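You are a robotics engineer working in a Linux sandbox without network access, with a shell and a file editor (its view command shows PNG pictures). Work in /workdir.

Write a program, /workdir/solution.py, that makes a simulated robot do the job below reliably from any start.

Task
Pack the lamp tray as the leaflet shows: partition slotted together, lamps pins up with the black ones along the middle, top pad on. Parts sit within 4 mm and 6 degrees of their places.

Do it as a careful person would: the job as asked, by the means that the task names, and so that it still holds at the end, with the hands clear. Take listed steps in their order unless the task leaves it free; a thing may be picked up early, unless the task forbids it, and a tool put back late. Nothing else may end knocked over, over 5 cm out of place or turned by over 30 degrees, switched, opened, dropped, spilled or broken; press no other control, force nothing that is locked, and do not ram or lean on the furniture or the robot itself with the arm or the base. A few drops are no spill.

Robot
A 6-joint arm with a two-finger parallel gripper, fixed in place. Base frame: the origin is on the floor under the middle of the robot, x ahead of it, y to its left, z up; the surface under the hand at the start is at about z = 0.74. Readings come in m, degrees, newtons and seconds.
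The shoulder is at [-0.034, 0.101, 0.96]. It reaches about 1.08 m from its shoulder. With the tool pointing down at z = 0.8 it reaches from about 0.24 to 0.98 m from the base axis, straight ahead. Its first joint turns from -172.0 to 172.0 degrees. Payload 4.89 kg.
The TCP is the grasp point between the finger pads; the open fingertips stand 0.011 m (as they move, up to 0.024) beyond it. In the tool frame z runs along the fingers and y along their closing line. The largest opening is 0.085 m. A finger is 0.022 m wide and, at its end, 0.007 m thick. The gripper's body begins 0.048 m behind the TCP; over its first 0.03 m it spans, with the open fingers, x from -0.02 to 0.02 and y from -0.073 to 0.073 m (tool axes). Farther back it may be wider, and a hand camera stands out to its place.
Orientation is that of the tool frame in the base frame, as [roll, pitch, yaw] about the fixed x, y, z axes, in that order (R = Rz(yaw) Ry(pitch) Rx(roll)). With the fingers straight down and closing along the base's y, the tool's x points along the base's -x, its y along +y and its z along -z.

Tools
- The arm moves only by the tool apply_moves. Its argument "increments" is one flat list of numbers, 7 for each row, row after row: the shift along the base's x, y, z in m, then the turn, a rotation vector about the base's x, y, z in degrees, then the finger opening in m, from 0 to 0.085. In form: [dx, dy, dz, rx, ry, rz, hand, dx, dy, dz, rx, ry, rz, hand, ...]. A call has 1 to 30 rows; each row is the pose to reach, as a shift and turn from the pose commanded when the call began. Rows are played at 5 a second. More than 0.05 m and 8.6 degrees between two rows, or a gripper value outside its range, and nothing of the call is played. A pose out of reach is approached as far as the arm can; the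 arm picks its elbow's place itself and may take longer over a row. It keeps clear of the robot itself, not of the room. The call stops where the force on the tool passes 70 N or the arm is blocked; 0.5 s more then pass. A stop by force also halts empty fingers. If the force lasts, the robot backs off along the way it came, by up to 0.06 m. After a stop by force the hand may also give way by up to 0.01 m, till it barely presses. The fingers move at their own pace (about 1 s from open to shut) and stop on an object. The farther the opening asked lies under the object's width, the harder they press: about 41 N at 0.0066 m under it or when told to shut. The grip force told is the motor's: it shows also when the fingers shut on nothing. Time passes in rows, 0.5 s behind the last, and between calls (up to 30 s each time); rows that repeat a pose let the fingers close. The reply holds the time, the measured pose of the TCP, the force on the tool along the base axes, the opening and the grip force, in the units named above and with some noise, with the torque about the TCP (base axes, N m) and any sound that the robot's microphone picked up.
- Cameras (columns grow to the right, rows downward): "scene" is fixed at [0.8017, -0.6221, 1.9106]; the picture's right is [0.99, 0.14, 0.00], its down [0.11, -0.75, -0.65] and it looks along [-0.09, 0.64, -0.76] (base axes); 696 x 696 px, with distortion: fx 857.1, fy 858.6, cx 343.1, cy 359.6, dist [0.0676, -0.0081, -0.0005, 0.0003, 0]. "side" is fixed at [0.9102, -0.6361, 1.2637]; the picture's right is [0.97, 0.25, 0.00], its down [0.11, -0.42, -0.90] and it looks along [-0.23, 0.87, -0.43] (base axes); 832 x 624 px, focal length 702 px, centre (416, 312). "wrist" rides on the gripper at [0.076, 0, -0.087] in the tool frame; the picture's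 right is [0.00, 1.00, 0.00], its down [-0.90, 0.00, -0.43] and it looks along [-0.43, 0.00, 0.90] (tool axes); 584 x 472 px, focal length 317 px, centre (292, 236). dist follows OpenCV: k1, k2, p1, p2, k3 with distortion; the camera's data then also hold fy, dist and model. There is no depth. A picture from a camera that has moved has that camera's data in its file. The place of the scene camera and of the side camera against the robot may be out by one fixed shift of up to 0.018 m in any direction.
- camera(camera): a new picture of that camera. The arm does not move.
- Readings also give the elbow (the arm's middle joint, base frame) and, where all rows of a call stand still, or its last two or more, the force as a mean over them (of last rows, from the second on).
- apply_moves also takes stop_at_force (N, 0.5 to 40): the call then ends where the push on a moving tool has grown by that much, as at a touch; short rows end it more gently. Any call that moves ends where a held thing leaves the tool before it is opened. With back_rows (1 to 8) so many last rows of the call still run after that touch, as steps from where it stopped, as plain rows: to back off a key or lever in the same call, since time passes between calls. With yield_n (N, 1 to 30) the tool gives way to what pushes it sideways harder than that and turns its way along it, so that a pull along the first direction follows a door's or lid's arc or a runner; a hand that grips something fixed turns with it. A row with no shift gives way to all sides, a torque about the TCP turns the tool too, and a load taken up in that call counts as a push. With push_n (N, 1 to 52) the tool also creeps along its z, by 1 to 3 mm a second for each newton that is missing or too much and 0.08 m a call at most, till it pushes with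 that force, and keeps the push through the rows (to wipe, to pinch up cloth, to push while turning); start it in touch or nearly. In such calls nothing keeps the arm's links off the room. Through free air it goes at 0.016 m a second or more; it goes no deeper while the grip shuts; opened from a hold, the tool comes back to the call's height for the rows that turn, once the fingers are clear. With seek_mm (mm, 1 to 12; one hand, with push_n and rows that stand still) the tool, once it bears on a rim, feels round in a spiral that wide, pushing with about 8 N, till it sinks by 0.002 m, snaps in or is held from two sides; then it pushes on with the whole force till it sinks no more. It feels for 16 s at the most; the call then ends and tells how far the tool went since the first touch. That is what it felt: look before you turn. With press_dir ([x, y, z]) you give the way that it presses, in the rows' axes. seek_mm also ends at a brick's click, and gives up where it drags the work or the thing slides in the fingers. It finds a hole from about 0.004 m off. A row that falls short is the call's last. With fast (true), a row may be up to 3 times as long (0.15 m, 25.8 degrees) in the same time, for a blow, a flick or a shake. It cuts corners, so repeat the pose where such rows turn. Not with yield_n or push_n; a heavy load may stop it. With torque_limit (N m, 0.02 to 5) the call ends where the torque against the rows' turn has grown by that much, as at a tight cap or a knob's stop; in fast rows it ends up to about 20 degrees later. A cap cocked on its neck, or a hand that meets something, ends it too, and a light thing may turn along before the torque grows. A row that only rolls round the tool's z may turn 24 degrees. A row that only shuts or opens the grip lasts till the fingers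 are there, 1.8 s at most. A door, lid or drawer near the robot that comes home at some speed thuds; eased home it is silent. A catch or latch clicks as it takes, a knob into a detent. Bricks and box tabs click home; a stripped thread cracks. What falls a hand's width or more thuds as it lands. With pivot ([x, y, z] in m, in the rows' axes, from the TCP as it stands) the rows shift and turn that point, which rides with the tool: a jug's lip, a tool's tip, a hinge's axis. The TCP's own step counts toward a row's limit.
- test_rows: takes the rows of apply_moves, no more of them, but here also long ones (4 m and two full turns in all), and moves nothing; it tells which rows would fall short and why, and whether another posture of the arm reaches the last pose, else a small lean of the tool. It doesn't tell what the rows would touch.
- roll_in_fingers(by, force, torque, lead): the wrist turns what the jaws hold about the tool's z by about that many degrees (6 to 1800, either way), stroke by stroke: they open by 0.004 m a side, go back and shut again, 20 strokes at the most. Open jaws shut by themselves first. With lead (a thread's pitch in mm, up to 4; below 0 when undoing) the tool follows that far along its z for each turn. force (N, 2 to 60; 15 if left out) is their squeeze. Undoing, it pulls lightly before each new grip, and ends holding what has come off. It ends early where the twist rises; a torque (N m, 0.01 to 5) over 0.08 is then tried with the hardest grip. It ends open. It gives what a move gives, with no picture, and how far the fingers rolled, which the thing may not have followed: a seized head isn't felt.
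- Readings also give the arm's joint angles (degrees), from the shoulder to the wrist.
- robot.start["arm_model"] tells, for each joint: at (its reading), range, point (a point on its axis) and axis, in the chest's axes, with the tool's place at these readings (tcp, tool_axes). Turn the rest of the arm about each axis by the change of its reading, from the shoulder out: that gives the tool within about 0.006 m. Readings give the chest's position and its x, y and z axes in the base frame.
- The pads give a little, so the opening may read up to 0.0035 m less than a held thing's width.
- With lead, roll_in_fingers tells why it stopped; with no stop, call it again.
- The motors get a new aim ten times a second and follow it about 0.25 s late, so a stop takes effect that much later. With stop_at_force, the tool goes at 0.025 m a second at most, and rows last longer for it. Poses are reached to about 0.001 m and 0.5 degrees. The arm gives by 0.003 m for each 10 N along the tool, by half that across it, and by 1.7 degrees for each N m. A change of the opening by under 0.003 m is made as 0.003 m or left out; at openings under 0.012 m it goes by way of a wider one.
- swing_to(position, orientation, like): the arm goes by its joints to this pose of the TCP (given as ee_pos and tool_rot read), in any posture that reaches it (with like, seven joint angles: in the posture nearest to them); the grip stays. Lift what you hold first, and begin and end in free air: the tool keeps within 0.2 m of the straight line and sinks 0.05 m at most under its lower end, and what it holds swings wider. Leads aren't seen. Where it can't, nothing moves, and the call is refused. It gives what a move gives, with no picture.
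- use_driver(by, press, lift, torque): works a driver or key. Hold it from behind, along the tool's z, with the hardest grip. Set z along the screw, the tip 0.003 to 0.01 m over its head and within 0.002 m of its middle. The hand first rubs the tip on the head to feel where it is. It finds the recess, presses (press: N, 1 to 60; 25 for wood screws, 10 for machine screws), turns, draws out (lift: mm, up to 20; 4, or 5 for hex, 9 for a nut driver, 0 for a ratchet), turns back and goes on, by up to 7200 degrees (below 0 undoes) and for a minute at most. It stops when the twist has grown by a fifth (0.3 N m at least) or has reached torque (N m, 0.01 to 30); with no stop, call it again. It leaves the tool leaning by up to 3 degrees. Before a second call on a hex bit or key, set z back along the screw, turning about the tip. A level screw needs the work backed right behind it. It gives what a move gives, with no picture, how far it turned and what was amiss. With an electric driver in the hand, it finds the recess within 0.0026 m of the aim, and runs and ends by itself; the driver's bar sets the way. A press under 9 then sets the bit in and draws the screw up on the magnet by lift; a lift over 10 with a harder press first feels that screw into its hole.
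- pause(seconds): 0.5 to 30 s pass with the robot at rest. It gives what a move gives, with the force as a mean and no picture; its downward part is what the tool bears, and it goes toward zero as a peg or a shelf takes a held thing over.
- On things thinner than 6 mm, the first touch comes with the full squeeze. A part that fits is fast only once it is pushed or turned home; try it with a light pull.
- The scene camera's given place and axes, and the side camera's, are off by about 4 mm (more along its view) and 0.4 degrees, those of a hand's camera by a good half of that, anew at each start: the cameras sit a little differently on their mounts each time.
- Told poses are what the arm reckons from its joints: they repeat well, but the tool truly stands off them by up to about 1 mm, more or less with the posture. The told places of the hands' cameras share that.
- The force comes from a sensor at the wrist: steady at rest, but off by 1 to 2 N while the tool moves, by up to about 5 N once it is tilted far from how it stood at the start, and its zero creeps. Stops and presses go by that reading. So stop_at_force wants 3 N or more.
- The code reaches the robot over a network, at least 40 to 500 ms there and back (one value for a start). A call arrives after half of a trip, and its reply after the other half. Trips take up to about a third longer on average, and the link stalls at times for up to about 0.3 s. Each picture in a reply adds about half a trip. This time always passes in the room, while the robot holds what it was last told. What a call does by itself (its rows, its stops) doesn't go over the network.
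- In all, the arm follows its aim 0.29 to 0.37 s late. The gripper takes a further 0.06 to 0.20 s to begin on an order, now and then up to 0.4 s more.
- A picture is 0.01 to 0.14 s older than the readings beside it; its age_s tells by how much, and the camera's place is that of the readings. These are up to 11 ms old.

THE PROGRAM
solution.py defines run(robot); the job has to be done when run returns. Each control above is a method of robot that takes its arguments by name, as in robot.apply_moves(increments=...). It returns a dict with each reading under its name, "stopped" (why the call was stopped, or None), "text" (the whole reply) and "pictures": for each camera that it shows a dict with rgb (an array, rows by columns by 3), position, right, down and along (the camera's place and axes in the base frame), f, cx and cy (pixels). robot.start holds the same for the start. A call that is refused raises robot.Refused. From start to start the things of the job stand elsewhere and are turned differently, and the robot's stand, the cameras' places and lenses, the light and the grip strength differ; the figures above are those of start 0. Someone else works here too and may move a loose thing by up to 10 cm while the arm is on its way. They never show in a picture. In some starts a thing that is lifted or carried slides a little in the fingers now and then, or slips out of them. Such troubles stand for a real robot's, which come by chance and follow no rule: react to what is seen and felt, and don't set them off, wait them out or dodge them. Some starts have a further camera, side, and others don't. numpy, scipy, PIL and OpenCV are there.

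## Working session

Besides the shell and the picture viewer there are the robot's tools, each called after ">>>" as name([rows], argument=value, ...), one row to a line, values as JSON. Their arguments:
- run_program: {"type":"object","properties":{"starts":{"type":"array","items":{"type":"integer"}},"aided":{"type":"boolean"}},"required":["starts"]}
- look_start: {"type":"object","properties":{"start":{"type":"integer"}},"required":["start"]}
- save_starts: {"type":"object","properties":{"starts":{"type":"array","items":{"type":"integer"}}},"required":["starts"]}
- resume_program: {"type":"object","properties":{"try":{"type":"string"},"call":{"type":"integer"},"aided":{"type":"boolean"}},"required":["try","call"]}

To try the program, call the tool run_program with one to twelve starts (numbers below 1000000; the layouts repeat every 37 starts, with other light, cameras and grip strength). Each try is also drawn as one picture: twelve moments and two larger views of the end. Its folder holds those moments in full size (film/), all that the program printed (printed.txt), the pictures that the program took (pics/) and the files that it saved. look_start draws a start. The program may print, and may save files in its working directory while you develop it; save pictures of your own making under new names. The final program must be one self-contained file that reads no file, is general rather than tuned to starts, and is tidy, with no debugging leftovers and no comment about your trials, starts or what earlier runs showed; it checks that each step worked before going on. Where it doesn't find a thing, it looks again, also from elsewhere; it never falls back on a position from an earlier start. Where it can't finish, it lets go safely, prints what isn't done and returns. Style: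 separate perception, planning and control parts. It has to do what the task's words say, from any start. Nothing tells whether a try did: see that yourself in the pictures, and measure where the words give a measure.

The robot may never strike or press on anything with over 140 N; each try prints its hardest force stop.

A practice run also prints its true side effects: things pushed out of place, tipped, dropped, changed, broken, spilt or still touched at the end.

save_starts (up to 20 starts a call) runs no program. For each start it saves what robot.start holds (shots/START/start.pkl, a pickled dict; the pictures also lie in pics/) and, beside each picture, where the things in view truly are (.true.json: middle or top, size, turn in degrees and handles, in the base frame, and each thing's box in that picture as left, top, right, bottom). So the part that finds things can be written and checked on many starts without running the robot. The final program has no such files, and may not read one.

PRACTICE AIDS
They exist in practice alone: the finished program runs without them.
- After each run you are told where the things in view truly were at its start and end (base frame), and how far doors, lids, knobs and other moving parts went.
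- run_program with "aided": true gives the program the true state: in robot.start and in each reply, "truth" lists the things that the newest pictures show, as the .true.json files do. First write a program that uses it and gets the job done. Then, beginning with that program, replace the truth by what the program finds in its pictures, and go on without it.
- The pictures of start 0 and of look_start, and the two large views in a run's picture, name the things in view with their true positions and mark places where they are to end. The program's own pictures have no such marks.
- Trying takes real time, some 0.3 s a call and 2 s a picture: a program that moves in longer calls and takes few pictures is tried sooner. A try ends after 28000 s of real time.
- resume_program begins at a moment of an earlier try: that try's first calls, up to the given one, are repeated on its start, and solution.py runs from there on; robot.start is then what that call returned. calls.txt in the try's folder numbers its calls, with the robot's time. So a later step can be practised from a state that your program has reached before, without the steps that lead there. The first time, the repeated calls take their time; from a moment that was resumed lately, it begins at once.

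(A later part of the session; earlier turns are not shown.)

```bash
cd /workdir && cat src/a_parts.py && cat src/b_perception.py
```

```text
"""Pack the lamp tray: slot the partition together, fill the cells, lay the top pad on.

The file has five parts: the shapes of the things, perception, planning, control and the job.
Poses are 4 x 4 matrices in the base frame, lengths are metres and angles are degrees.
"""
import functools
import itertools
from dataclasses import dataclass

import cv2
import numpy as np
from scipy.optimize import least_squares
from scipy.spatial.transform import Rotation

# ======================================================================================
# Poses and the shapes of the things
# ======================================================================================

X, Y, Z = np.eye(3)


def shift(x=0.0, y=0.0, z=0.0):
    pose = np.eye(4)
    pose[:3, 3] = x, y, z
    return pose


def turn(rotation_vector):
    pose = np.eye(4)
    pose[:3, :3] = Rotation.from_rotvec(rotation_vector, degrees=True).as_matrix()
    return pose


def upright(position, yaw=0.0):
    return shift(*position) @ turn(Z * yaw)


def inverse(pose):
    return np.linalg.inv(pose)


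def place(pose, points):
    return np.asarray(points, float) @ pose[:3, :3].T + pose[:3, 3]


def origin(pose):
    return pose[:3, 3].copy()


def bearing(vector):
    return float(np.degrees(np.arctan2(vector[1], vector[0])))


def yaw_of(pose):
    return bearing(pose[:3, 0])


def lean_of(pose):
    """Angle between a thing's own z and the vertical."""
    return float(np.degrees(np.arccos(np.clip(pose[2, 2], -1, 1))))


def rotation_between(start, end):
    return Rotation.from_matrix(end[:3, :3] @ start[:3, :3].T).as_rotvec(degrees=True)


def distance(a, b):
    return float(np.linalg.norm(a[:3, 3] - b[:3, 3]))


def wrap(angle, period=360.0):
    return (angle + period / 2) % period - period / 2


def unit(vectors):
    return vectors / (np.linalg.norm(vectors, axis=-1, keepdims=True) + 1e-12)


def box(xs, ys, zs):
    return np.sort(np.array([xs, ys, zs], float), axis=1).T


def corners(limits):
    return np.array(list(itertools.product(*limits.T)))


def segment(start, end, outward, spacing=0.004):
    """Samples of a straight edge: rows of point, tangent and the way out of its bright face."""
    start, end = np.array(start, float), np.array(end, float)
    count = max(1, round(np.linalg.norm(end - start) / spacing))
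    share = (np.arange(count)[:, None] + 0.5) / count
    directions = np.tile(np.r_[unit(end - start), outward], (count, 1))
    return np.hstack([start + share * (end - start), directions])


def ring(centre, radius, count):
    angles = np.arange(count) * 2 * np.pi / count
    return np.array(centre, float) + radius * np.c_[np.cos(angles), np.sin(angles), 0 * angles]


def fill(solid):
    """Points throughout a convex piece that is given by its corners."""
    pairs = itertools.permutations(np.unique(solid, axis=0), 2)
    points = [a + share * (b - a) for a, b in pairs for share in (0.0, 0.25, 0.5)]
    return np.unique(np.round(points, 6), axis=0)


def rays_hit(limits, eye, points):
    """Which of the sight lines from the eye to the points pass through a box."""
    rays = points - eye
    rays = np.where(np.abs(rays) < 1e-12, 1e-12, rays)
    first, second = (limits[0] - eye) / rays, (limits[1] - eye) / rays
    enter, leave = np.minimum(first, second).max(1), np.maximum(first, second).min(1)
    return (enter < leave) & (leave > 0) & (enter < 0.995)


PITCH = 0.057
CELL_COLUMNS = PITCH * np.array([-1.5, -0.5, 0.5, 1.5])
CELL_ROWS = PITCH * np.array([-1.0, 0.0, 1.0])


class Shape:
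    """A rigid thing in its own frame: its edges for fitting, its boxes for hiding and clearance."""

    channel = "warm"
    edges = np.zeros((0, 9))
    boxes = ()

    def hull(self):
        """Points along the edges of its boxes."""
        return np.vstack([fill(corners(limits)) for limits in self.boxes])

    def outline(self, eye):
        return self.edges[~self.hides(eye, self.edges[:, :3], margin=-0.0002)]

    def hides(self, eye, points, margin=0.001):
        hidden = np.zeros(len(points), bool)
        for limits in self.boxes:
            hidden |= rays_hit(limits + [[-margin], [margin]], eye, points)
        return hidden


class Tray(Shape):
    """Origin under the middle, x along the long sides."""

    name = "tray"
    OUTER, INNER = (0.1219, 0.0874), (0.113, 0.0846)
    HEIGHT, FLOOR = 0.048, 0.005

    def __init__(self):
        (length, width), (inner_length, inner_width), top = self.OUTER, self.INNER, self.HEIGHT
        edges, self.boxes = [], []
        for side in (1, -1):
            for y, outward in ((width, Y), (inner_width, -Y)):
                edges.append(segment((-0.11, side * y, top), (0.11, side * y, top), side * outward))
            end, liner = side * length, side * inner_length
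            edges.append(segment((end, -0.085, top), (end, 0.085, top), side * X, 0.003))
            for low, high in ((-0.082, -0.035), (-0.022, 0.022), (0.035, 0.082)):
                edges.append(segment((liner, low, top), (liner, high, top), -side * X, 0.003))
            self.boxes.append(box((-length, length), (side * inner_width, side * width), (0, top)))
            self.boxes.append(box((liner, end), (-width, width), (0, top)))
        self.edges = np.vstack(edges)


class Strip(Shape):
    """Origin under the middle, x along the strip. Long ones are slotted from above."""

    HEIGHT, THICKNESS, MOUTH = 0.036, 0.003, 0.004

    def __init__(self, name, length, top_slots):
        self.name, self.length, self.top_slots = name, length, top_slots
        half, face, top = length / 2, self.THICKNESS / 2, self.HEIGHT
        self.boxes = [box((-half, half), (-face, face), (0, top))]
        stops = sorted([-half, half] + [x + s * self.MOUTH for x in top_slots for s in (1, -1)])
        self.marks = np.array(stops)
        edges = []
        for side in (1, -1):
            for low, high in zip(stops[::2], stops[1::2]):
                edges.append(segment((low + 0.002, side * face, top),
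                                     (high - 0.002, side * face, top), side * Y))
            edges.append(segment((side * half, -0.0004, top), (side * half, 0.0004, top),
                                 side * X, 0.0002))
        self.edges = np.vstack(edges)


class Pad(Shape):
    """Origin under the middle, x along the long sides; the tab stands across them."""

    name = "top pad"
    HALF, THICKNESS, HOLE = (0.1116, 0.0833), 0.003, 0.0145
    TAB = box((-0.0025, 0.0025), (-0.03, 0.03), (0.003, 0.038))

    def __init__(self):
        (length, width), top = self.HALF, self.THICKNESS
        self.holes = np.array([(x, y, top) for x in CELL_COLUMNS for y in CELL_ROWS])
        self.boxes = [box((-length, length), (-width, width), (0, top)), self.TAB]
        edges = []
        for side in (1, -1):
            edges.append(segment((-0.108, side * width, top), (0.108, side * width, top), side * Y))
            edges.append(segment((side * length, -0.08, top), (side * length, 0.08, top), side * X))
        spokes = ring((0, 0, 0), 1.0, 20)
        for hole in self.holes:
            edges.append(np.hstack([hole + self.HOLE * spokes, np.cross(Z, spokes), -spokes]))
        self.edges = np.vstack(edges)

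    def hides(self, eye, points, margin=0.001):
        plate, tab = (rays_hit(b + [[-margin], [margin]], eye, points) for b in self.boxes)
        rays = points - eye
        crossing = eye + rays * ((self.THICKNESS - eye[2]) / (rays[:, 2] + 1e-12))[:, None]
        to_hole = np.linalg.norm(crossing[:, None] - self.holes, axis=2).min(1)
        return tab | (plate & (to_hole > self.HOLE - 3 * margin))


class Lamp(Shape):
    """Origin in the middle of the lens, z toward the pins, x through both pins."""

    RADIUS, HEIGHT, NECK_RADIUS, NECK_FOOT = 0.025, 0.059, 0.0109, 0.033
    PIN_OFFSET, PIN_RADIUS = 0.005, 0.0025
    BELL = ((0.025, 0.0015), (0.0249, 0.005), (0.024, 0.0095), (0.0228, 0.014), (0.0202, 0.019),
            (0.0179, 0.0235), (0.011, 0.033))
    NECK = ((0.0112, 0.033), (0.011, 0.0485), (0.0085, 0.052))

    def __init__(self, colour):
        self.name, self.colour, self.channel = colour + " lamp", colour, colour
        self.boxes = [box((-0.022, 0.022), (-0.022, 0.022), (0, 0.022)),
                      box((-0.011, 0.011), (-0.011, 0.011), (0.022, self.HEIGHT))]
        self.solids = [np.vstack([ring((0, 0, z), r, 72) for r, z in profile])
                       for profile in (self.BELL, self.NECK)]

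    def outline(self, eye):
        """The silhouette: the hulls of bell and neck, each where the other does not cover it."""
        sight = unit(0.025 * Z - eye)
        across = unit(np.cross(sight, X if abs(sight[0]) < 0.7 else Y))
        axes = np.array([across, np.cross(sight, across)])

        def flatten(points):
            rays = points - eye
            return (1000 * (rays @ axes.T) / (rays @ sight)[:, None]).astype(np.float32)

        hulls = [solid[cv2.convexHull(flatten(solid), returnPoints=False)[:, 0]]
                 for solid in self.solids]
        samples = []
        for hull, other in zip(hulls, hulls[::-1]):
            loop = np.vstack([hull, hull[:1]])
            run = np.r_[0, np.cumsum(np.linalg.norm(np.diff(loop, axis=0), axis=1))]
            stations = np.arange(0, run[-1] - 0.0005, 0.002)
            here, ahead = (np.c_[[np.interp(stations + d, run, c) for c in loop.T]].T
                           for d in (0, 0.0005))
            cover = flatten(other)
            free = [cv2.pointPolygonTest(cover, tuple(map(float, p)), True) < -5
                    for p in flatten(here)]
            outward = unit(here - hull.mean(0))
            samples.append(np.hstack([here, unit(ahead - here), outward])[free])
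        return np.vstack(samples)


class Rack(Shape):
    """The strips' rack; the strips run along its x, side by side."""

    name = "rack"
    FLOOR = 0.008
    boxes = (box((-0.07, 0.07), (-0.085, 0.085), (0, 0.021)),)


class Leaflet(Shape):
    """Origin in the middle of the lower edge, z up the leaning sheet; it is given a wide berth."""

    name = "leaflet"
    WIDTH, RUN, RISE = 0.42, 0.148, 0.262
    LEAN = turn(-X * np.degrees(np.arctan2(RUN, RISE)))
    boxes = (box((-0.225, 0.225), (-0.012, 0.2), (-0.1, 0.315)),)


@dataclass(eq=False)
class Thing:
    shape: Shape
    pose: np.ndarray


TRAY, PAD, RACK, LEAFLET = Tray(), Pad(), Rack(), Leaflet()
LONG_STRIP = Strip("long strip", 0.236, (-PITCH, 0.0, PITCH))
SHORT_STRIP = Strip("short strip", 0.167, ())
LAMPS = {colour: Lamp(colour) for colour in ("white", "black")}
RACK_ORDER = tuple(zip([SHORT_STRIP] * 3 + [LONG_STRIP] * 2, 0.034 * np.arange(-2, 3)))

FULL_OPENING, FINGER_WIDTH = 0.085, 0.022


def finger_reach(opening):
    """How far the fingertips stand beyond the TCP; they swing on links as they close."""
    link, pivot = 0.057, 0.0052

    def rise(width):
        return np.sqrt(link ** 2 - (width / 2 - pivot) ** 2)

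    return 0.0105 + rise(opening) - rise(FULL_OPENING)


def gripper_solids(opening):
    """Convex pieces of the gripper, as corner points in the tool frame."""
    tip, gap = finger_reach(opening), opening / 2
    solids = [corners(box((-0.03, 0.03), (-0.04, 0.04), (-0.08, -0.066))),
              corners(box((-0.019, 0.019), (-0.04, 0.04), (-0.07, -0.048)))]
    for side in (1, -1):
        def slab(half_width, inner, outer, z):
            return corners(box((-half_width, half_width), (side * inner, side * outer), (z, z)))

        pad_root = slab(0.011, gap, gap + 0.008, tip - 0.038)
        solids.append(np.vstack([slab(0.011, gap, gap + 0.007, tip), pad_root]))
        solids.append(np.vstack([slab(0.007, gap, gap + 0.013, tip - 0.01),
                                 slab(0.007, gap, gap + 0.016, tip - 0.04)]))
        solids.append(np.vstack([slab(0.018, gap + 0.0005, gap + 0.017, tip - 0.04),
                                 slab(0.018, 0.006, 0.03, -0.075)]))
        solids.append(np.vstack([slab(0.014, gap + 0.003, gap + 0.031, tip - 0.037),
                                 slab(0.014, 0.025, 0.073, -0.07)]))
    return solids


# ======================================================================================
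# Perception
# ======================================================================================

NOMINAL_MOUNT = np.array([[0.0, -0.9026, -0.4305, 0.0757],
                          [1.0, 0.0, 0.0, 0.0],
                          [0.0, -0.4305, 0.9026, -0.0864],
                          [0.0, 0.0, 0.0, 1.0]])
BENCH_COLOUR = np.array([80, 95, 84], np.float32)
ON_BENCH = (0, 1, 5)
ANY_WAY = (0, 1, 2, 3, 4, 5)
CLEAR = 0.4


def told_camera_pose(picture):
    pose = shift(*picture["position"])
    axes = np.array([picture["right"], picture["down"], picture["along"]]).T
    pose[:3, :3] = Rotation.from_matrix(axes).as_matrix()
    return pose


def nudge(step):
    """Pose for a small step: three shifts in metres, three turns in degrees."""
    return shift(*step[:3]) @ turn(step[3:])


def tints(rgb):
    """How warm and how green each pixel is, whatever its brightness."""
    red, green, blue = np.moveaxis(np.log(rgb + 4.0), -1, 0)
    return red - blue, 2 * green - red - blue


def soft(value, width):
    return np.clip(value / width, -1, 1)


class View:
    """A picture, balanced on the bench's colour, with the pose and lens that it was taken with."""

    def __init__(self, picture, pose, tool=None, opening=None, slack=5):
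        self.pose, self.tool = pose, tool
        self.focal = np.array([picture["f"], picture.get("fy", picture["f"])])
        self.centre = np.array([picture["cx"], picture["cy"]]) - 0.5
        self.distortion = picture.get("dist")
        self.rgb = self._balanced(picture["rgb"].astype(np.float32))
        self.clear = np.ones(self.rgb.shape[:2], np.float32)
        self.clear[:3] = self.clear[-3:] = self.clear[:, :3] = self.clear[:, -3:] = 0
        if tool is not None:
            self._mask_gripper(opening, slack)
        self._layers = {}

    @staticmethod
    def _balanced(rgb):
        coarse = cv2.blur(rgb, (5, 5))[::4, ::4]
        warmth, greenness = tints(coarse)
        bench = (greenness > 0.2) & (np.abs(warmth + 0.05) < 0.22) & (coarse[..., 1] > 45)
        if bench.sum() < 300:
            return rgb
        gain = BENCH_COLOUR / np.median(coarse[bench], axis=0)
        return (rgb * gain / gain[1] * np.clip(gain[1], 0.7, 1.4)).astype(np.float32)

    def _mask_gripper(self, opening, slack):
        for solid in gripper_solids(opening):
            hull = cv2.convexHull(np.round(self.project(place(self.tool, solid))).astype(np.int32))
            cv2.fillConvexPoly(self.clear, hull, 0)
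            cv2.polylines(self.clear, [hull], True, 0, 2 * slack)

    @property
    def eye(self):
        return self.pose[:3, 3]

    def project(self, points, pose=None):
        pose = self.pose if pose is None else pose
        local = (points - pose[:3, 3]) @ pose[:3, :3]
        flat = np.clip(local[..., :2] / np.maximum(local[..., 2:], 1e-3), -2.5, 2.5)
< truncated lines 395-483 >
...CALE)[:len(best), :len(best)]
        best_yaw[score > best] = yaw
        best = np.maximum(best, score)
    best = 0.95 * best + 0.05 * cv2.GaussianBlur(best, (0, 0), 2)
    found = []
    while len(found) < count and best.max() > least:
        row, column = np.unravel_index(best.argmax(), best.shape)
        position = xs[row + rim, column + rim], ys[row + rim, column + rim], bench_z
        found.append((upright(position, best_yaw[row, column]), float(best[row, column])))
        cv2.circle(best, (int(column), int(row)), int(apart / step), -1.0, -1)
    return found


def poses(hits):
    return [pose for pose, _ in hits]


def scan_tray(view, bench_z, centre, radius):
    length, width = TRAY.OUTER
    probes = [("card", patch((-0.1, 0.1), (-0.06, 0.06), 0.02, 0.012), 0.5)]
    for z in (0.002, TRAY.HEIGHT):
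        probes += [("card", border(length - 0.005, width - 0.004, z), 1.0),
                   ("card", border(length + 0.007, width + 0.007, z), -1.0)]
    return scan(view, probes, bench_z, centre, radius, 0.004, range(0, 180, 4), 3, 0.08, 0.2)


def scan_pad(view, bench_z, centre, radius):
    length, width = PAD.HALF
    top = PAD.THICKNESS
    holes = np.vstack([ring(hole, 0.007, 6) for hole in PAD.holes])
    webs = np.vstack([ring(hole, 0.022, 8) for hole in PAD.holes])
    probes = [("card", holes, -1.0), ("card", webs, 1.0),
              ("card", border(length + 0.007, width + 0.007, top), -0.5)]
    return scan(view, probes, bench_z, centre, radius, 0.004, range(0, 180, 4), 2, 0.1, 0.3)


def scan_clutter(view, bench_z, centre, radius):
    """Places that look like a mix of card and blue, the size of the strips' rack."""
    probes = [("card", disc(0.06, 0.02), 1.0), ("blue", disc(0.06, 0.02), 1.0),
              ("bench", disc(0.07, 0.01), -0.5), ("bench", ring((0, 0, 0), 0.125, 48), 0.5)]
    return scan(view, probes, bench_z, centre, radius, 0.006, [0], 10, 0.1, -0.1)


def scan_strips(view, strips, foot_z, centre, radius, yaws):
    """Places for a set of (strip, sideways offset) that stand side by side on their edges."""
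    tops, flanks, ends, beyond = [], [], [], []
    for strip, y in strips:
        half, top = strip.length / 2, strip.HEIGHT
        tops.append(patch((-half, half), (y, y), top, 0.002))
        for side in (1, -1):
            flanks.append(tops[-1] + side * 0.004 * Y)
            ends.append(patch((side * (half - 0.014), side * (half - 0.002)), (y, y), top, 0.002))
            beyond.append(ends[-1] + side * 0.016 * X)
    probes = [("glow", np.vstack(points), weight)
              for points, weight in ((tops, 1.0), (flanks, -1.0), (ends, 0.3), (beyond, -0.3))]
    probes += [("only blue", top - 0.01 * Z, 0.1 if strip is SHORT_STRIP else -0.1)
               for top, (strip, _) in zip(tops, strips)]
    return scan(view, probes, foot_z, centre, radius, 0.002, yaws, 3, 0.02, 0.04)


def scan_leaflets(view, bench_z, centre, radius):
    def line(low, high, rise):
        run = rise * LEAFLET.RUN / LEAFLET.RISE
        return patch((low, high), (run, run), rise)

    half = LEAFLET.WIDTH / 2
    probes = [("paper", line(-half, half, -0.012), -1.0),
              ("paper", line(-half, half, LEAFLET.RISE + 0.012), -1.0)]
    for rise in (0.008, 0.09, 0.18, LEAFLET.RISE - 0.008):
        beside = np.vstack([line(s * (half + 0.008), s * (half + 0.03), rise) for s in (1, -1)])
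        probes += [("paper", line(0.005 - half, half - 0.005, rise), 0.8), ("paper", beside, -0.3)]
    return scan(view, probes, bench_z, centre, radius, 0.008, range(0, 360, 3), 2, 0.4, 0.45)


def scan_lamps(view, colour, bench_z, centre, radius):
    probes = [(colour, disc(0.019, 0.008), 1.0), (colour, disc(0.007, 0.042), 0.5),
              (colour, ring((0, 0, 0.008), 0.032, 32), -1.0),
              (colour, ring((0, 0, 0.05), 0.03, 32), -0.3),
              ("bench", ring((0, 0, 0.004), 0.034, 32), 0.5)]
    return scan(view, probes, bench_z, centre, radius, 0.003, [0], 20, 0.04, 0.35)


# ---- fine fit: pull a shape's edges onto those of the picture --------------------------

@dataclass
class Fit:
    pose: np.ndarray
    support: float = 0.0
    spread: float = 1.0

    def good(self, support=0.5, spread=0.0005):
        return self.support >= support and self.spread <= spread


@dataclass
class Matches:
    points: np.ndarray
    targets: np.ndarray
    normals: np.ndarray
    weights: np.ndarray

    def misses(self, pixels):
        return ((pixels - self.targets) * self.normals).sum(1)


def match_edges(view, shape, pose, reach, hiders=()):
    """For each edge sample in sight, the best picture edge within reach pixels across it."""
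    samples = shape.outline(place(inverse(pose), view.eye))
    points = place(pose, samples[:, :3])
    seen = np.ones(len(points), bool)
    for other in hiders:
        back = inverse(other.pose)
        seen &= ~other.shape.hides(place(back, view.eye), place(back, points))
    if len(points):
        seen &= view.at("clear", points) > 0.99
    samples, points = samples[seen], points[seen]
    if not len(points):
        return Matches(np.zeros((0, 3)), np.zeros((0, 2)), np.zeros((0, 2)), np.zeros(0))
    pixels = view.project(points)
    along, outward = (view.project(place(pose, samples[:, :3] + 1e-4 * samples[:, k:k + 3])) - pixels
                      for k in (3, 6))
    along = unit(along)
    normals = along[:, ::-1] * (1, -1)
    normals *= np.where((normals * outward).sum(1) < 0, -1, 1)[:, None]

    steps = np.arange(-reach - 1.0, reach + 1.01, 0.5)
    lines = pixels[:, None] + steps[None, :, None] * normals[:, None]
    signed = shape.channel == "warm"
    profile = np.mean([view.sample("warm" if signed else "colour", lines + k * along[:, None],
                                   cv2.INTER_CUBIC) for k in (-1, 0, 1)], axis=0)
    slope = profile[:, :-2] - profile[:, 2:]
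    if not signed:
        slope = np.linalg.norm(slope + 2 * (slope - slope.mean(-1, keepdims=True)), axis=-1) / 2
    steps = steps[1:-1]
    before, here, after = slope[:, :-2], slope[:, 1:-1], slope[:, 2:]
    merit = np.where((here >= before) & (here >= after), here, 0) * (1 - 0.4 * (steps[1:-1] / reach) ** 2)
    rows, peak = np.arange(len(points)), merit.argmax(1)
    before, here, after = before[rows, peak], here[rows, peak], after[rows, peak]
    fraction = np.clip(0.5 * (before - after) / (before - 2 * here + after - 1e-6), -0.5, 0.5)
    offsets = steps[1:-1][peak] + 0.5 * fraction
    weights = np.clip((here - 2.0) / 8.0, 0, 1) * (merit[rows, peak] > 0)
    return Matches(samples[:, :3], pixels + offsets[:, None] * normals, normals, weights)


def solve(misses, sigmas, start, tolerance):
    """Robust least squares with a Gaussian prior; returns the step and its covariance."""
    def terms(scaled):
        values = misses(scaled * sigmas)
        robust = np.sign(values) * tolerance * np.sqrt(np.log1p((values / tolerance) ** 2))
        return np.r_[robust / 0.5, scaled]

    result = least_squares(terms, start / sigmas, method="lm", max_nfev=25 * len(sigmas), xtol=1e-4)
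    return result.x * sigmas, np.linalg.inv(result.jac.T @ result.jac) * np.outer(sigmas, sigmas)


def fit_shape(view, shape, pose, free=ON_BENCH, reaches=(8, 5, 3, 2), hiders=(), sigmas=(0.01, 5.0),
              frame=None):
    """Fit a pose to a picture along the free axes (0-2 shifts, 3-5 turns) of its own or a frame."""
    free, frame = list(free), pose if frame is None else frame
    in_frame = inverse(frame) @ pose
    scale = np.repeat(sigmas, 3)[free]
    values, covariance, matches = np.zeros(len(free)), np.diag(scale ** 2), None

    def posed(values):
        step = np.zeros(6)
        step[free] = values
        return frame @ nudge(step) @ in_frame

    def misses(values):
        return matches.misses(view.project(place(posed(values), matches.points)))

    for reach in reaches:
        matches = match_edges(view, shape, posed(values), reach, hiders)
        if np.count_nonzero(matches.weights) < 12:
            return Fit(pose)
        values, covariance = solve(lambda v: misses(v) * matches.weights, scale, values, reach / 4)
    support = np.mean((np.abs(misses(values)) < 0.9) & (matches.weights > 0.1))
    spread = max(np.sqrt(covariance[k, k]) for k, axis in enumerate(free) if axis < 3)
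    return Fit(posed(values), float(support), float(spread))


def calibrate(views, tray, mount):
    """Find the hand camera's true mount and the tray's pose from several views of the tray."""
    sigmas = np.r_[[0.004] * 3, [0.3] * 3, 0.02, 0.02, 0.001, 5.0]
    values = np.zeros(10)

    def unpack(values):
        return mount @ nudge(values[:6]), tray @ nudge(np.r_[values[6:9], 0, 0, values[9]])

    def misses(values):
        new_mount, new_tray = unpack(values)
        return [m.misses(view.project(place(new_tray, m.points), view.tool @ new_mount))
                for view, m in zip(views, matches)]

    for reach in (12, 8, 5, 3, 2, 2):
        new_mount, new_tray = unpack(values)
        for view in views:
            view.pose = view.tool @ new_mount
        matches = [match_edges(view, TRAY, new_tray, reach) for view in views]
        weights = np.concatenate([m.weights for m in matches])
        values, _ = solve(lambda v: np.concatenate(misses(v)) * weights, sigmas, values, reach / 4)
    support = min(np.mean((np.abs(miss) < 0.9) & (m.weights > 0.1)) if len(miss) else 0.0
                  for miss, m in zip(misses(values), matches))
    return (*unpack(values), float(support))


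def find_pins(view, lamp, pose, reach=0.003):
    """A lamp's pose from the round edges of its pin heads, and how clearly they stand out."""
    step, half = 0.00025, 64
    ticks = step * np.arange(-half, half + 1)
    xs, ys = np.meshgrid(ticks, ticks)
    pixels = view.project(place(pose, np.dstack([xs, ys, np.full_like(xs, lamp.HEIGHT)])))
    light = np.log(np.abs(view.sample("colour", pixels, cv2.INTER_CUBIC).mean(-1)) + 25)
    down, right = np.gradient(cv2.GaussianBlur(light, (0, 0), 1.2), 1000 * step)
    slope = right + 1j * down
    edges = np.exp(2j * np.angle(slope)) * np.abs(slope) / (np.abs(slope) + 0.1)
    spokes = (xs + 1j * ys)[half - 16:half + 17, half - 16:half + 17]
    rim = np.exp(-0.5 * ((np.abs(spokes) - lamp.PIN_RADIUS) / 0.0003) ** 2)
    head = np.exp(2j * np.angle(spokes)) * rim / rim.sum()
    spots = np.float32(cv2.filter2D(edges.real, -1, head.real) + cv2.filter2D(edges.imag, -1, head.imag))
    span = int(reach / step)
    best = (-1.0, 0, 0, 0)
    for yaw in range(180):
        offset = lamp.PIN_OFFSET / step * turn(Z * yaw)[:2, 0]
        first, second = (cv2.getRectSubPix(spots, (2 * span + 1,) * 2, tuple(half + side * offset))
                         for side in (1, -1))
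        score = (first + second) / 2 - 0.3 * np.abs(first - second)
        row, column = np.unravel_index(score.argmax(), score.shape)
        best = max(best, (float(score[row, column]), yaw, column - span, row - span))
    strength, yaw, column, row = best
    return pose @ upright((step * column, step * row, 0), yaw), strength


def find_top_edge(view, strip, seat):
    """The pose of a strip in its slots, from where its grey or blue face ends, and how clearly."""
    side = np.sign(place(inverse(seat), view.eye)[1]) * strip.THICKNESS / 2
    edge = patch((-0.42 * strip.length, 0.42 * strip.length), (side, side), strip.HEIGHT, 0.002)
    options = [seat @ shift(z=rise) @ turn(Y * pitch)
               for rise in np.arange(-0.003, 0.026, 0.0005) for pitch in np.arange(-5, 5.1, 0.25)]
    points = np.array([place(option, edge) for option in options])
    above, below = (tints(view.at("colour", points + height * Z) + 30)[0] for height in (0.0014, -0.0014))
    contrast = (above - below) * view.at("clear", points)
    best = contrast.mean(1).argmax()
    return options[best], float(np.mean(contrast[best] > 0.05))


# ---- finding the things -----------------------------------------------------------------

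def spot_racks(view, bench_z, centre, radius, others, strips):
    """Likely places of the rack by the strips that stand in it, best first."""
    seeds = [pose for pose in poses(scan_clutter(view, bench_z, centre, radius))
             if all(distance(pose, other) > 0.14 for other in others)]
    found = [hit for seed in seeds[:5] for hit in
             scan_strips(view, strips, bench_z + RACK.FLOOR, origin(seed), 0.05, range(0, 360, 2))]
    return [pose @ shift(z=-RACK.FLOOR) for pose in poses(sorted(found, key=lambda hit: -hit[1]))]


def spot_lamps(view, lamp, bench_z, centre, radius, hiders=()):
    """Upright lamps of one colour whose outlines fit a close picture."""
    fits = [fit_shape(view, lamp, pose, (0, 1), (9, 5, 3, 2), hiders)
            for pose, score in scan_lamps(view, lamp.colour, bench_z, centre, radius) if score > 0.5]
    return [fit.pose for fit in fits if fit.good(0.6, 0.001)]


def fit_strip(view, strip, pose, hiders, reach=0.015):
    """Fit a standing strip: sideways by its top edges, then lengthwise by its ends and slots."""
    pose = fit_shape(view, strip, pose, (1, 5), (6, 4, 2), hiders).pose
    offsets = np.arange(-reach, reach, 0.0002)
    points = np.zeros((len(strip.marks), len(offsets), 3))
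    points[..., 0], points[..., 2] = strip.marks[:, None] + offsets, strip.HEIGHT
    before, after = (view.at("colour", place(pose, points + side * 0.0006 * X)) for side in (-1, 1))
    steps = np.sqrt(np.linalg.norm(before - after, axis=2) * view.at("clear", place(pose, points)))
    pose = pose @ shift(offsets[steps.sum(0).argmax()])
    return fit_shape(view, strip, pose, ON_BENCH, (2, 2), hiders)


def face_matches(view, strip, pose):
    """Short strips are blue and long ones are not; a strip seen edge on passes."""
    eye = place(inverse(pose), view.eye)
    if abs(eye[1]) < 0.3 * eye[2]:
        return True
    side = np.sign(eye[1]) * strip.THICKNESS / 2
    blue = view.share("blue", place(pose, patch((-0.07, 0.07), (side, side), strip.HEIGHT - 0.008)))
    return blue is None or (blue > 0.4) == (strip is SHORT_STRIP)


def check_rack(view, pose, racked):
    """The strips that stand in a rack at this pose, and how well the picture bears each out."""
    strips = [Thing(strip, pose @ shift(0, y, RACK.FLOOR)) for strip, y in racked]
    fits = [fit_strip(view, strip.shape, strip.pose, [other for other in strips if other is not strip])
            for strip in strips]
    return strips, [fit.support * face_matches(view, strip.shape, fit.pose)
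                    for strip, fit in zip(strips, fits)]


def fit_packed_pad(view, seat, hiders):
    """The pad in or on the tray; the rim looks much like its edge, so several heights are tried."""
    fits = [fit_shape(view, PAD, raised_seat, ANY_WAY, reaches, hiders, (0.004, 2.0))
            for raised_seat in (seat, seat @ shift(z=0.007), seat @ shift(z=0.014))
            for reaches in ((3, 2, 2), (8, 5, 3, 2))]
    return max(fits, key=lambda fit: fit.support)
```

```bash
cd /workdir && sed -n 70,175p src/b_perception.py
```

```text
    @property
    def eye(self):
        return self.pose[:3, 3]

    def project(self, points, pose=None):
        pose = self.pose if pose is None else pose
        local = (points - pose[:3, 3]) @ pose[:3, :3]
        flat = np.clip(local[..., :2] / np.maximum(local[..., 2:], 1e-3), -2.5, 2.5)
        if self.distortion is not None:
            k1, k2, p1, p2, k3 = self.distortion
            x, y = flat[..., 0], flat[..., 1]
            r = np.minimum(x * x + y * y, 1.0)
            gain = 1 + r * (k1 + r * (k2 + r * k3))
            flat = np.stack([x * gain + 2 * p1 * x * y + p2 * (r + 2 * x * x),
                             y * gain + 2 * p2 * x * y + p1 * (r + 2 * y * y)], -1)
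        return flat * self.focal + self.centre

    def layer(self, name):
        """Edge images, and colour classes from -1 (surely not) to 1 (surely), 0 where unseen."""
        if not self._layers:
            sharp = cv2.GaussianBlur(self.rgb, (0, 0), 0.6)
            smooth = cv2.GaussianBlur(self.rgb, (0, 0), 0.9)
            warmth, greenness = tints(smooth)
            light = smooth[..., 0] / BENCH_COLOUR[0]
            classes = {
                "bench": np.minimum.reduce([soft(greenness - 0.17, 0.04), soft(light - 0.3, 0.1),
                                            soft(0.24 - np.abs(warmth + 0.05), 0.05)]),
                "card": np.minimum(soft(warmth - 0.3, 0.08), soft(light - 0.4, 0.1)),
                "blue": soft(-0.4 - warmth, 0.1),
                "white": np.minimum.reduce([soft(light - 1.2, 0.15), soft(0.18 - greenness, 0.04),
                                            soft(0.24 - np.abs(warmth - 0.06), 0.05)]),
                "paper": np.minimum(soft(light - 1.75, 0.15), soft(0.3 - warmth, 0.05)),
                "black": np.minimum(soft(0.68 - smooth[..., 1] / BENCH_COLOUR[1], 0.08),
                                    soft(0.22 - greenness, 0.08)),
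            }
            warm = sharp[..., 0] - 0.85 * sharp[..., 2]
            classes["glow"] = np.clip(warm / 50, 0, 1.5)
            classes["only blue"] = np.maximum(classes["blue"], 0)
            self._layers = {key: value * self.clear for key, value in classes.items()}
            self._layers.update(warm=warm, colour=sharp, clear=self.clear)
        return self._layers[name]

    def sample(self, name, pixels, interpolation=cv2.INTER_LINEAR):
        image = self.layer(name)
        grid = pixels.astype(np.float32).reshape(pixels.shape[0], -1, 2)
        values = cv2.remap(image, grid, None, interpolation)
        return values.reshape(pixels.shape[:-1] + image.shape[2:])

    def at(self, name, points):
        return self.sample(name, self.project(points))

    def share(self, name, points):
        """The part of the points in sight that show a colour class; None if few are in sight."""
        seen = self.at("clear", points) > 0.9
        if seen.mean() < 0.3:
            return None
        return float((self.at(name, points)[seen] > 0).mean())


# ---- coarse search: slide a set of colour probes over the bench -----------------------

def patch(xs, ys, z, spacing=0.008):
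    axes = [np.linspace(a, b, max(1, round(abs(b - a) / spacing) + 1)) for a, b in (xs, ys)]
    return np.array([(x, y, z) for x in axes[0] for y in axes[1]])


def border(length, width, z):
    sides = [patch((-length, length), (s * width, s * width), z) for s in (1, -1)]
    return np.vstack(sides + [patch((s * length, s * length), (-width, width), z) for s in (1, -1)])


def disc(radius, z):
    return np.vstack([ring((0, 0, z), radius * share, count)
                      for share, count in ((1.0, 16), (0.65, 10), (0.3, 5))])


def scan(view, probes, bench_z, centre, radius, step, yaws, count, apart, least):
    """Best poses for probes of (colour class, points at one height, weight), best first."""
    extent = max(np.linalg.norm(points[:, :2], axis=1).max() for _, points, _ in probes)
    rim, half = int(extent / step) + 2, int(radius / step)
    ticks = step * np.arange(-half - rim, half + rim + 1)
    xs, ys = np.meshgrid(centre[0] + ticks, centre[1] + ticks)
    plans = [view.at(name, np.dstack([xs, ys, np.full_like(xs, bench_z + points[0, 2])]))
             for name, points, _ in probes]
    total = sum(abs(weight) for _, _, weight in probes)
    size = cv2.getOptimalDFTSize(len(ticks))
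    spectra = [cv2.dft(np.pad(plan, (0, size - len(ticks)))) for plan in plans]
    best = np.full((2 * half + 1, 2 * half + 1), -1.0, np.float32)
    best_yaw = np.zeros_like(best)
    for yaw in yaws:
        product = 0
        for spectrum, (_, points, weight) in zip(spectra, probes):
            cells = np.round(place(turn(Z * yaw), points)[:, :2] / step).astype(int) + rim
            kernel = np.zeros((size, size), np.float32)
            np.add.at(kernel, (cells[:, 1], cells[:, 0]), weight / total / len(points))
            product = product + cv2.mulSpectrums(spectrum, cv2.dft(kernel), 0, conjB=True)
        score = cv2.idft(product, flags=cv2.DFT_SCALE)[:len(best), :len(best)]
        best_yaw[score > best] = yaw
        best = np.maximum(best, score)
    best = 0.95 * best + 0.05 * cv2.GaussianBlur(best, (0, 0), 2)
    found = []
    while len(found) < count and best.max() > least:
        row, column = np.unravel_index(best.argmax(), best.shape)
        position = xs[row + rim, column + rim], ys[row + rim, column + rim], bench_z
        found.append((upright(position, best_yaw[row, column]), float(best[row, column])))
        cv2.circle(best, (int(column), int(row)), int(apart / step), -1.0, -1)
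```

```bash
cd /workdir && cat src/c_planning.py src/d_control.py
```

```text
# ======================================================================================
# Planning
# ======================================================================================

FINGERS_DOWN = np.diag([-1.0, 1.0, -1.0, 1.0])
LIFT, HOVER = 0.09, 0.065


@dataclass(frozen=True, eq=False)
class Slot:
    """A part's place in the tray's frame, whose y points away from the robot."""

    shape: Shape
    pose: np.ndarray

    def holds(self, pose):
        """Whether a pose in the tray's frame is well within the tolerance, either way round."""
        error = inverse(self.pose) @ pose
        return (np.linalg.norm(error[:2, 3]) < 0.003 and error[2, 3] < 0.002
                and lean_of(error) < 2.0 and abs(wrap(yaw_of(error), 180)) < 4.0)


def packing_order():
    """The leaflet's steps: long strips, short strips, three rows of lamps, pad."""
    floor = TRAY.FLOOR
    slots = [Slot(LONG_STRIP, shift(0, side * PITCH / 2, floor)) for side in (1, -1)]
    slots += [Slot(SHORT_STRIP, upright((x, 0, floor), 90)) for x in (0, -PITCH, PITCH)]
    for y, colour in zip(CELL_ROWS[::-1], ("white", "black", "white")):
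        slots += [Slot(LAMPS[colour], shift(x, y, floor)) for x in CELL_COLUMNS]
    return slots + [Slot(PAD, shift(z=floor + Strip.HEIGHT))]


class Bench:
    """Where everything was last seen."""

    def __init__(self, height):
        self.height = height
        self.tray = self.rack = self.leaflet = None
        self.loose, self.packed = [], []

    @property
    def racked(self):
        """The strips that belong in the rack still, with their sideways offsets in it."""
        return RACK_ORDER[:max(0, len(RACK_ORDER) - len(self.packed))]

    def contents(self):
        return [Thing(slot.shape, self.tray.pose @ slot.pose) for slot in self.packed]

    def things(self, but=None):
        everything = [self.tray, self.rack, self.leaflet] + self.contents() + self.loose
        return [thing for thing in everything if thing is not None and thing is not but]

    def of_shape(self, shape):
        return [thing for thing in self.loose if thing.shape is shape]

    def move_tray(self, pose):
        """Record a new pose of the tray, the same way round as before."""
        if self.tray is not None and abs(wrap(yaw_of(pose) - yaw_of(self.tray.pose))) > 90:
            pose = pose @ turn(Z * 180)
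        self.tray = Thing(TRAY, pose)

    def forget_lamps(self, pose, radius):
        self.loose = [thing for thing in self.loose
                      if not isinstance(thing.shape, Lamp) or distance(thing.pose, pose) > radius]

    def taken(self, point):
        """Whether the tray, the rack or the leaflet stands on a point of the bench."""
        fixtures = [thing for thing in (self.rack, self.leaflet) if thing is not None]
        in_tray = np.all(np.abs(place(inverse(self.tray.pose), point)[:2]) < TRAY.OUTER)
        return in_tray or clearance(np.array([point + 0.01 * Z]), 0.0, fixtures) < 0


def hand_pose(position, heading, tilt=0.0):
    """The tool with its camera looking along a heading and its fingers tilted that way."""
    return upright(position, heading) @ turn(-tilt * Y) @ FINGERS_DOWN


def raised(pose, height):
    return shift(z=height) @ pose


@functools.lru_cache
def gripper_points(opening):
    return np.vstack([fill(solid) for solid in gripper_solids(opening)])


def clearance(points, radii, things):
    """The least gap between some balls and the boxes of some things."""
    least = 0.1
    for thing in things:
        local = place(inverse(thing.pose), points)
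        for low, high in thing.shape.boxes:
            outside = np.maximum(low - local, local - high)
            gaps = np.linalg.norm(np.maximum(outside, 0), axis=1) + np.minimum(outside.max(1), 0)
            least = min(least, (gaps - radii).min())
    return least


@dataclass
class Posture:
    swing: float
    roll: float
    stretch: float
    joints: np.ndarray


class Arm:
    """The arm's postures in closed form, with its sizes read from the arm model."""

    ROLL_LIMIT, LEAST_STRETCH, STRETCH_SPARE = 168.0, 0.16, 0.006
    JOINT_RADIUS, COLUMN_RADIUS = 0.06, 0.14
    BODY = np.array([(0.076, 0.0, -0.095, 0.033), (0.045, 0.0, -0.11, 0.025),
                     (0.0, 0.0, -0.11, 0.045), (0.0, 0.0, -0.15, 0.045), (0.0, 0.0, -0.19, 0.045)])

    def __init__(self, start):
        model, chest = start["arm_model"], np.array(start["chest position"])
        self.base, shoulder, _, elbow, wrist, knuckle, _ = chest + model["point"]
        across, forward, down = (np.array(model["axis"][k]) for k in (1, 5, 6))
        tcp = chest + model["tcp"]
        self.hand = (tcp - knuckle) @ down
        centre = tcp - self.hand * down
        self.offset = (centre - self.base) @ across
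        self.link = abs((centre - wrist) @ forward)
        self.length = sum(np.linalg.norm(np.cross(end - begin, across))
                          for begin, end in ((shoulder, elbow), (elbow, wrist)))

    def outward(self, position):
        return unit((position - self.base) * (1, 1, 0))

    def stations(self, height):
        """Points that cover the bench within reach, the middle ones first."""
        return np.array([place(upright((*self.base[:2], height), swing), (radius, 0, 0))
                         for swing in (20, 42, -2, -24, 62) for radius in (0.65, 0.47, 0.3, 0.83, 1.0)])

    def posture(self, tool):
        back, down = -tool[:3, 0], tool[:3, 2]
        centre = origin(tool) - self.hand * down
        radius = max(np.linalg.norm((centre - self.base)[:2]), self.offset)
        swing = bearing(centre - self.base) - np.degrees(np.arcsin(self.offset / radius))
        across = turn(Z * swing)[:3, 1]
        forward = unit(np.cross(down, across))
        knuckle = centre - self.link * forward
        wrist = knuckle - self.offset * across
        roll = np.degrees(np.arctan2(np.cross(forward, back) @ down, forward @ back))
        return Posture(swing, roll, np.linalg.norm(wrist - self.base),
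                       np.array([centre, knuckle, wrist]))

    def reaches(self, tool):
        posture = self.posture(tool)
        return (self.LEAST_STRETCH < posture.stretch < self.length - self.STRETCH_SPARE
                and abs(posture.roll) < self.ROLL_LIMIT)

    def drawn_in(self, tool):
        """The pose itself, or the nearest one toward the base that the arm can stretch to."""
        while self.posture(tool).stretch > self.length - self.STRETCH_SPARE:
            tool = shift(*(-0.002 * self.outward(origin(tool)))) @ tool
        return tool

    def clearance(self, tool, opening, things, floor, cargo=None):
        """The least gap of the hand, the wrist and what is carried to things and to the bench."""
        points = gripper_points(opening)
        if cargo is not None:
            points = np.vstack([points, place(cargo.pose, cargo.shape.hull)])
        radii = np.r_[np.zeros(len(points)), self.BODY[:, 3], [self.JOINT_RADIUS] * 3]
        points = np.vstack([place(tool, np.vstack([points, self.BODY[:, :3]])),
                            self.posture(tool).joints])
        above_bench = (points[:, 2] - 1.5 * radii).min() - floor
        off_column = (np.linalg.norm((points - self.base)[:-2, :2], axis=1) - radii[:-2]).min()
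        return min(clearance(points, radii, things), above_bench, off_column - self.COLUMN_RADIUS)

    def _split(self, tool):
        """Position, swing from the vertical, and heading as the last joint's range has it."""
        down = tool[:3, 2]
        swing = unit(np.cross(down, Z)) * np.degrees(np.arccos(np.clip(-down[2], -1, 1)))
        posture = self.posture(tool)
        about = posture.swing - posture.roll
        heading = about + wrap(bearing(-(turn(-swing) @ tool)[:3, 0]) - about)
        return np.r_[origin(tool), swing, heading]

    def path(self, stops, step=0.04, step_angle=7.5):
        """Rows through some poses, easing in and out, within the arm's reach and range."""
        keys = np.array([self._split(tool) for tool in stops])
        legs = np.diff(keys, axis=0)
        rows = np.maximum(np.linalg.norm(legs[:, :3], axis=1) / step,
                          (np.linalg.norm(legs[:, 3:6], axis=1) + np.abs(legs[:, 6])) / step_angle)
        run = np.r_[0, np.cumsum(rows + 1e-6)]
        pace = np.r_[0.4, np.ones(int(run[-1])), 0.7, 0.3]
        stations = np.cumsum(pace) / pace.sum() * run[-1]
        keys = np.array([np.interp(stations, run, column) for column in keys.T]).T
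        return [self.drawn_in(shift(*key[:3]) @ turn(key[3:6]) @ hand_pose((0, 0, 0), key[6]))
                for key in keys]

    def route(self, start, goal, opening, bench, cargo=None):
        """A path that keeps off everything, by a higher and nearer way if need be."""
        things = bench.things()

        def gap(tool):
            return self.clearance(tool, opening, things, bench.height, cargo)

        wanted = min(0.012, gap(start) - 0.002, gap(goal) - 0.002)
        routes = []
        for rise, retreat in ((0, 0), (0.03, 0), (0.05, 0.06), (0.1, 0.12)):
            detours = [shift(*(rise * Z - retreat * self.outward(origin(end)))) @ end
                       for end in (start, goal)]
            rows = self.path([start, *detours, goal])
            routes.append((min(map(gap, rows)), rows))
            if routes[-1][0] >= wanted:
                break
        return max(routes, key=lambda route: route[0])[1]

    def viewpoint(self, target, heading, span, slant, opening, bench, tilt=0.0, cargo=None):
        """A free pose whose camera sees the target from span away, slant off the fingers' line."""
        sight = span * np.array([-np.sin(np.radians(slant)), 0, np.cos(np.radians(slant))])
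        stand_off = shift(*-(origin(NOMINAL_MOUNT) + sight))
        things = bench.things()
        options = itertools.product(range(-180, 180, 15), range(0, 46, 5), (0, 0.03, 0.06, 0.12))
        for veer, lean, rise in sorted(options, key=lambda o: abs(o[0]) / 3 + o[1] + 300 * o[2]):
            tool = raised(hand_pose(target, heading + veer, tilt + lean) @ stand_off, rise)
            if self.reaches(tool) and self.clearance(tool, opening, things, bench.height, cargo) > 0.01:
                return tool
        return self.drawn_in(hand_pose(target + 0.25 * Z, bearing(self.outward(target))))


@dataclass(frozen=True)
class Hold:
    """How a kind of part is handled."""

    height: float  # of the fingertips on the part
    width: float  # of the part between them
    approach: float  # opening to come down with
    release: float  # opening to leave with
    tolerance: float  # of the aim above the slot
    snug: float  # the last stretch into the slot, which may need a push
    slack: float  # how far short it may land, having slid in the fingers
    headings: tuple
    slides: tuple = (0.0,)
    leans: tuple = (0,)


HOLDS = {
    Strip: Hold(0.015, 0.003, 0.018, 0.014, 0.0004, 0.031, 0.023, (0, 180)),
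    Lamp: Hold(0.0365, 0.0218, 0.034, 0.029, 0.0007, 0.0, 0.026, tuple(range(0, 360, 15))),
    Pad: Hold(0.016, 0.005, 0.03, 0.013, 0.0005, 0.0, 0.005, (90, 270), (0.0, -0.02, 0.02),
              tuple(range(-32, 33, 4))),
}
AIM_OFFSETS = 0.001 * np.array([(0, 0, 0), (0, 0, 0), (1, 0, 0), (-1, 0, 0), (0, 1, 0), (0, -1, 0)])
TILTS = range(-36, 37, 4)


def hold_of(shape):
    return HOLDS[type(shape)]


def grip_on(shape, heading, tilt, slide=0.0, lean=0.0):
    """The tool's pose in a part's frame, with the fingertips' lower corner at the hold's height."""
    hold = hold_of(shape)
    tip = shift(slide, 0, hold.height + FINGER_WIDTH / 2 * abs(np.sin(np.radians(tilt))))
    hand = hand_pose((0, 0, 0), 0, tilt) @ shift(z=-finger_reach(hold.width))
    return turn(Z * heading) @ tip @ turn(X * lean) @ hand


@dataclass
class Transfer:
    """The tool's pose in the part's frame as it takes the part and as it carries it.

    The two differ for a part that only a leaning hand reaches: it swings into line when lifted.
    The seat is the slot, either way round.
    """

    take: np.ndarray
    grip: np.ndarray
    seat: np.ndarray


def workable(arm, tool, headroom):
    return arm.reaches(tool) and arm.reaches(raised(tool, headroom))


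def plan_transfer(arm, bench, part, slot, tool):
    """The most upright grip that takes a part from its place to its slot, or None."""
    hold = hold_of(part.shape)
    at_pick, at_slot = bench.things(but=part), bench.things()
    roll_now = arm.posture(tool).roll

    def awkwardness(option):
        tilt, slide, lean = option
        return np.hypot(tilt, 1.5 * lean) + 400 * abs(slide) + (6 if lean else 0)

    for tilt, slide, lean in sorted(itertools.product(TILTS, hold.slides, hold.leans), key=awkwardness):
        options = []
        for heading, flip in itertools.product(hold.headings, (0, 180)):
            transfer = Transfer(grip_on(part.shape, heading, tilt, slide, lean),
                                grip_on(part.shape, heading, tilt, slide), slot.pose @ turn(Z * flip))
            pick, put = part.pose @ transfer.take, bench.tray.pose @ transfer.seat @ transfer.grip
            if workable(arm, pick, 0.04) and workable(arm, put, HOVER):
                gap = min(arm.clearance(put, hold.release, at_slot, bench.height),
                          arm.clearance(pick, hold.approach, at_pick, bench.height))
                first, second = arm.posture(pick).roll, arm.posture(put).roll
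                turning = abs(first - roll_now) + abs(second - first) + abs(second)
                if gap > 0.0005:
                    options.append((turning - 100000 * min(gap, 0.003), transfer))
        if options:
            return min(options, key=lambda option: option[0])[1]
    return None


# ======================================================================================
# Control
# ======================================================================================

class Slipped(Exception):
    """What was carried has left the fingers."""


class Hand:
    """Moves the tool and the fingers, and takes the pictures."""

    ROWS_PER_CALL = 20
    GUARD_FORCE = 6.0

    def __init__(self, robot):
        self.robot, self.reading = robot, robot.start
        self.arm = Arm(robot.start)
        self.mount = NOMINAL_MOUNT
        self.opening = FULL_OPENING
        self.cargo = None

    @property
    def tool(self):
        pose = shift(*self.reading["ee_pos"])
        pose[:3, :3] = Rotation.from_euler("xyz", self.reading["tool_rot"], degrees=True).as_matrix()
        return pose

    @property
    def width(self):
        return float(np.clip(self.reading["width"], 0, FULL_OPENING))

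    def look(self):
        picture = self.robot.camera(camera="wrist")["pictures"]["wrist"]
        tool = told_camera_pose(picture) @ inverse(NOMINAL_MOUNT)
        tool[:3, 3] = self.reading["ee_pos"]
        return View(picture, tool @ self.mount, tool, self.width)

    def overlook(self, camera):
        picture = self.robot.camera(camera=camera)["pictures"][camera]
        return View(picture, told_camera_pose(picture))

    def wait(self, seconds):
        self.reading = self.robot.pause(seconds=seconds)

    def play(self, path, **guards):
        """Go through poses, one a row; False if the call was stopped."""
        for first in range(0, len(path), self.ROWS_PER_CALL):
            tool = self.tool
            rows = [[*(origin(pose) - origin(tool)), *rotation_between(tool, pose), self.opening]
                    for pose in path[first:first + self.ROWS_PER_CALL]]
            self.reading = self.robot.apply_moves(increments=np.ravel(rows).tolist(), **guards)
            stopped = bool(self.reading["stopped"])
            if stopped and self.cargo is not None:
                self.wait(0.5)
            self._check_cargo()
            if stopped:
                return False
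        return True

    def _check_cargo(self):
        if self.cargo is not None and self.width < 0.4 * hold_of(self.cargo.shape).width:
            self.cargo = None
            raise Slipped

    def holds_firmly(self):
        """False if the part has slid so far that the fingers have only its tips."""
        return self.width > hold_of(self.cargo.shape).width - 0.002

    def travel(self, goal, bench, opening=None):
        """Go to a pose above the things on the bench."""
        self.opening = self.opening if opening is None else opening
        for _ in range(3):
            rows = self.arm.route(self.tool, goal, round(self.width, 2), bench, self.cargo)
            self.play(rows + rows[-1:])
            if distance(self.tool, rows[-1]) < 0.004:
                return True
        return False

    def slide(self, goal, step=0.015, **guards):
        """Go straight to a pose that is near."""
        return self.play(self.arm.path([self.tool, goal], step, 200 * step), **guards)

    def feel_to(self, goal, step=0.003, force=GUARD_FORCE):
        """Go slowly to a pose, stopping at a touch; returns how far short the tool ended."""
        self.slide(goal, step, stop_at_force=force)
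        return distance(self.tool, goal)

    def settle(self, goal, tolerance=0.0004, via=()):
        """Reach a pose closely: the joints stick, so each try comes in slowly from aside."""
        aside = goal @ nudge([0.002, 0.002, -0.003, 0.4, 0.4, 0.8])
        for _ in range(4):
            self.play(self.arm.path([self.tool, *via, aside], 0.015, 4.0)
                      + self.arm.path([aside, goal], 0.0015, 0.4))
            via = ()
            miss = np.linalg.norm((origin(self.tool) - origin(goal))[:2])
            if miss < tolerance and np.linalg.norm(rotation_between(self.tool, goal)) < 0.5:
                break

    def set_fingers(self, opening):
        self.opening = opening
        self.play([self.tool])

    def let_go(self):
        opening, self.cargo = hold_of(self.cargo.shape).release, None
        self.set_fingers(opening)

    def rise(self, height, step=0.015):
        return self.slide(self.arm.drawn_in(raised(self.tool, height)), step)

    def withdraw(self):
        """Rise out of whatever is around the fingers, slowly at first."""
        self.rise(0.03, 0.007)
        self.rise(LIFT - 0.03)
```

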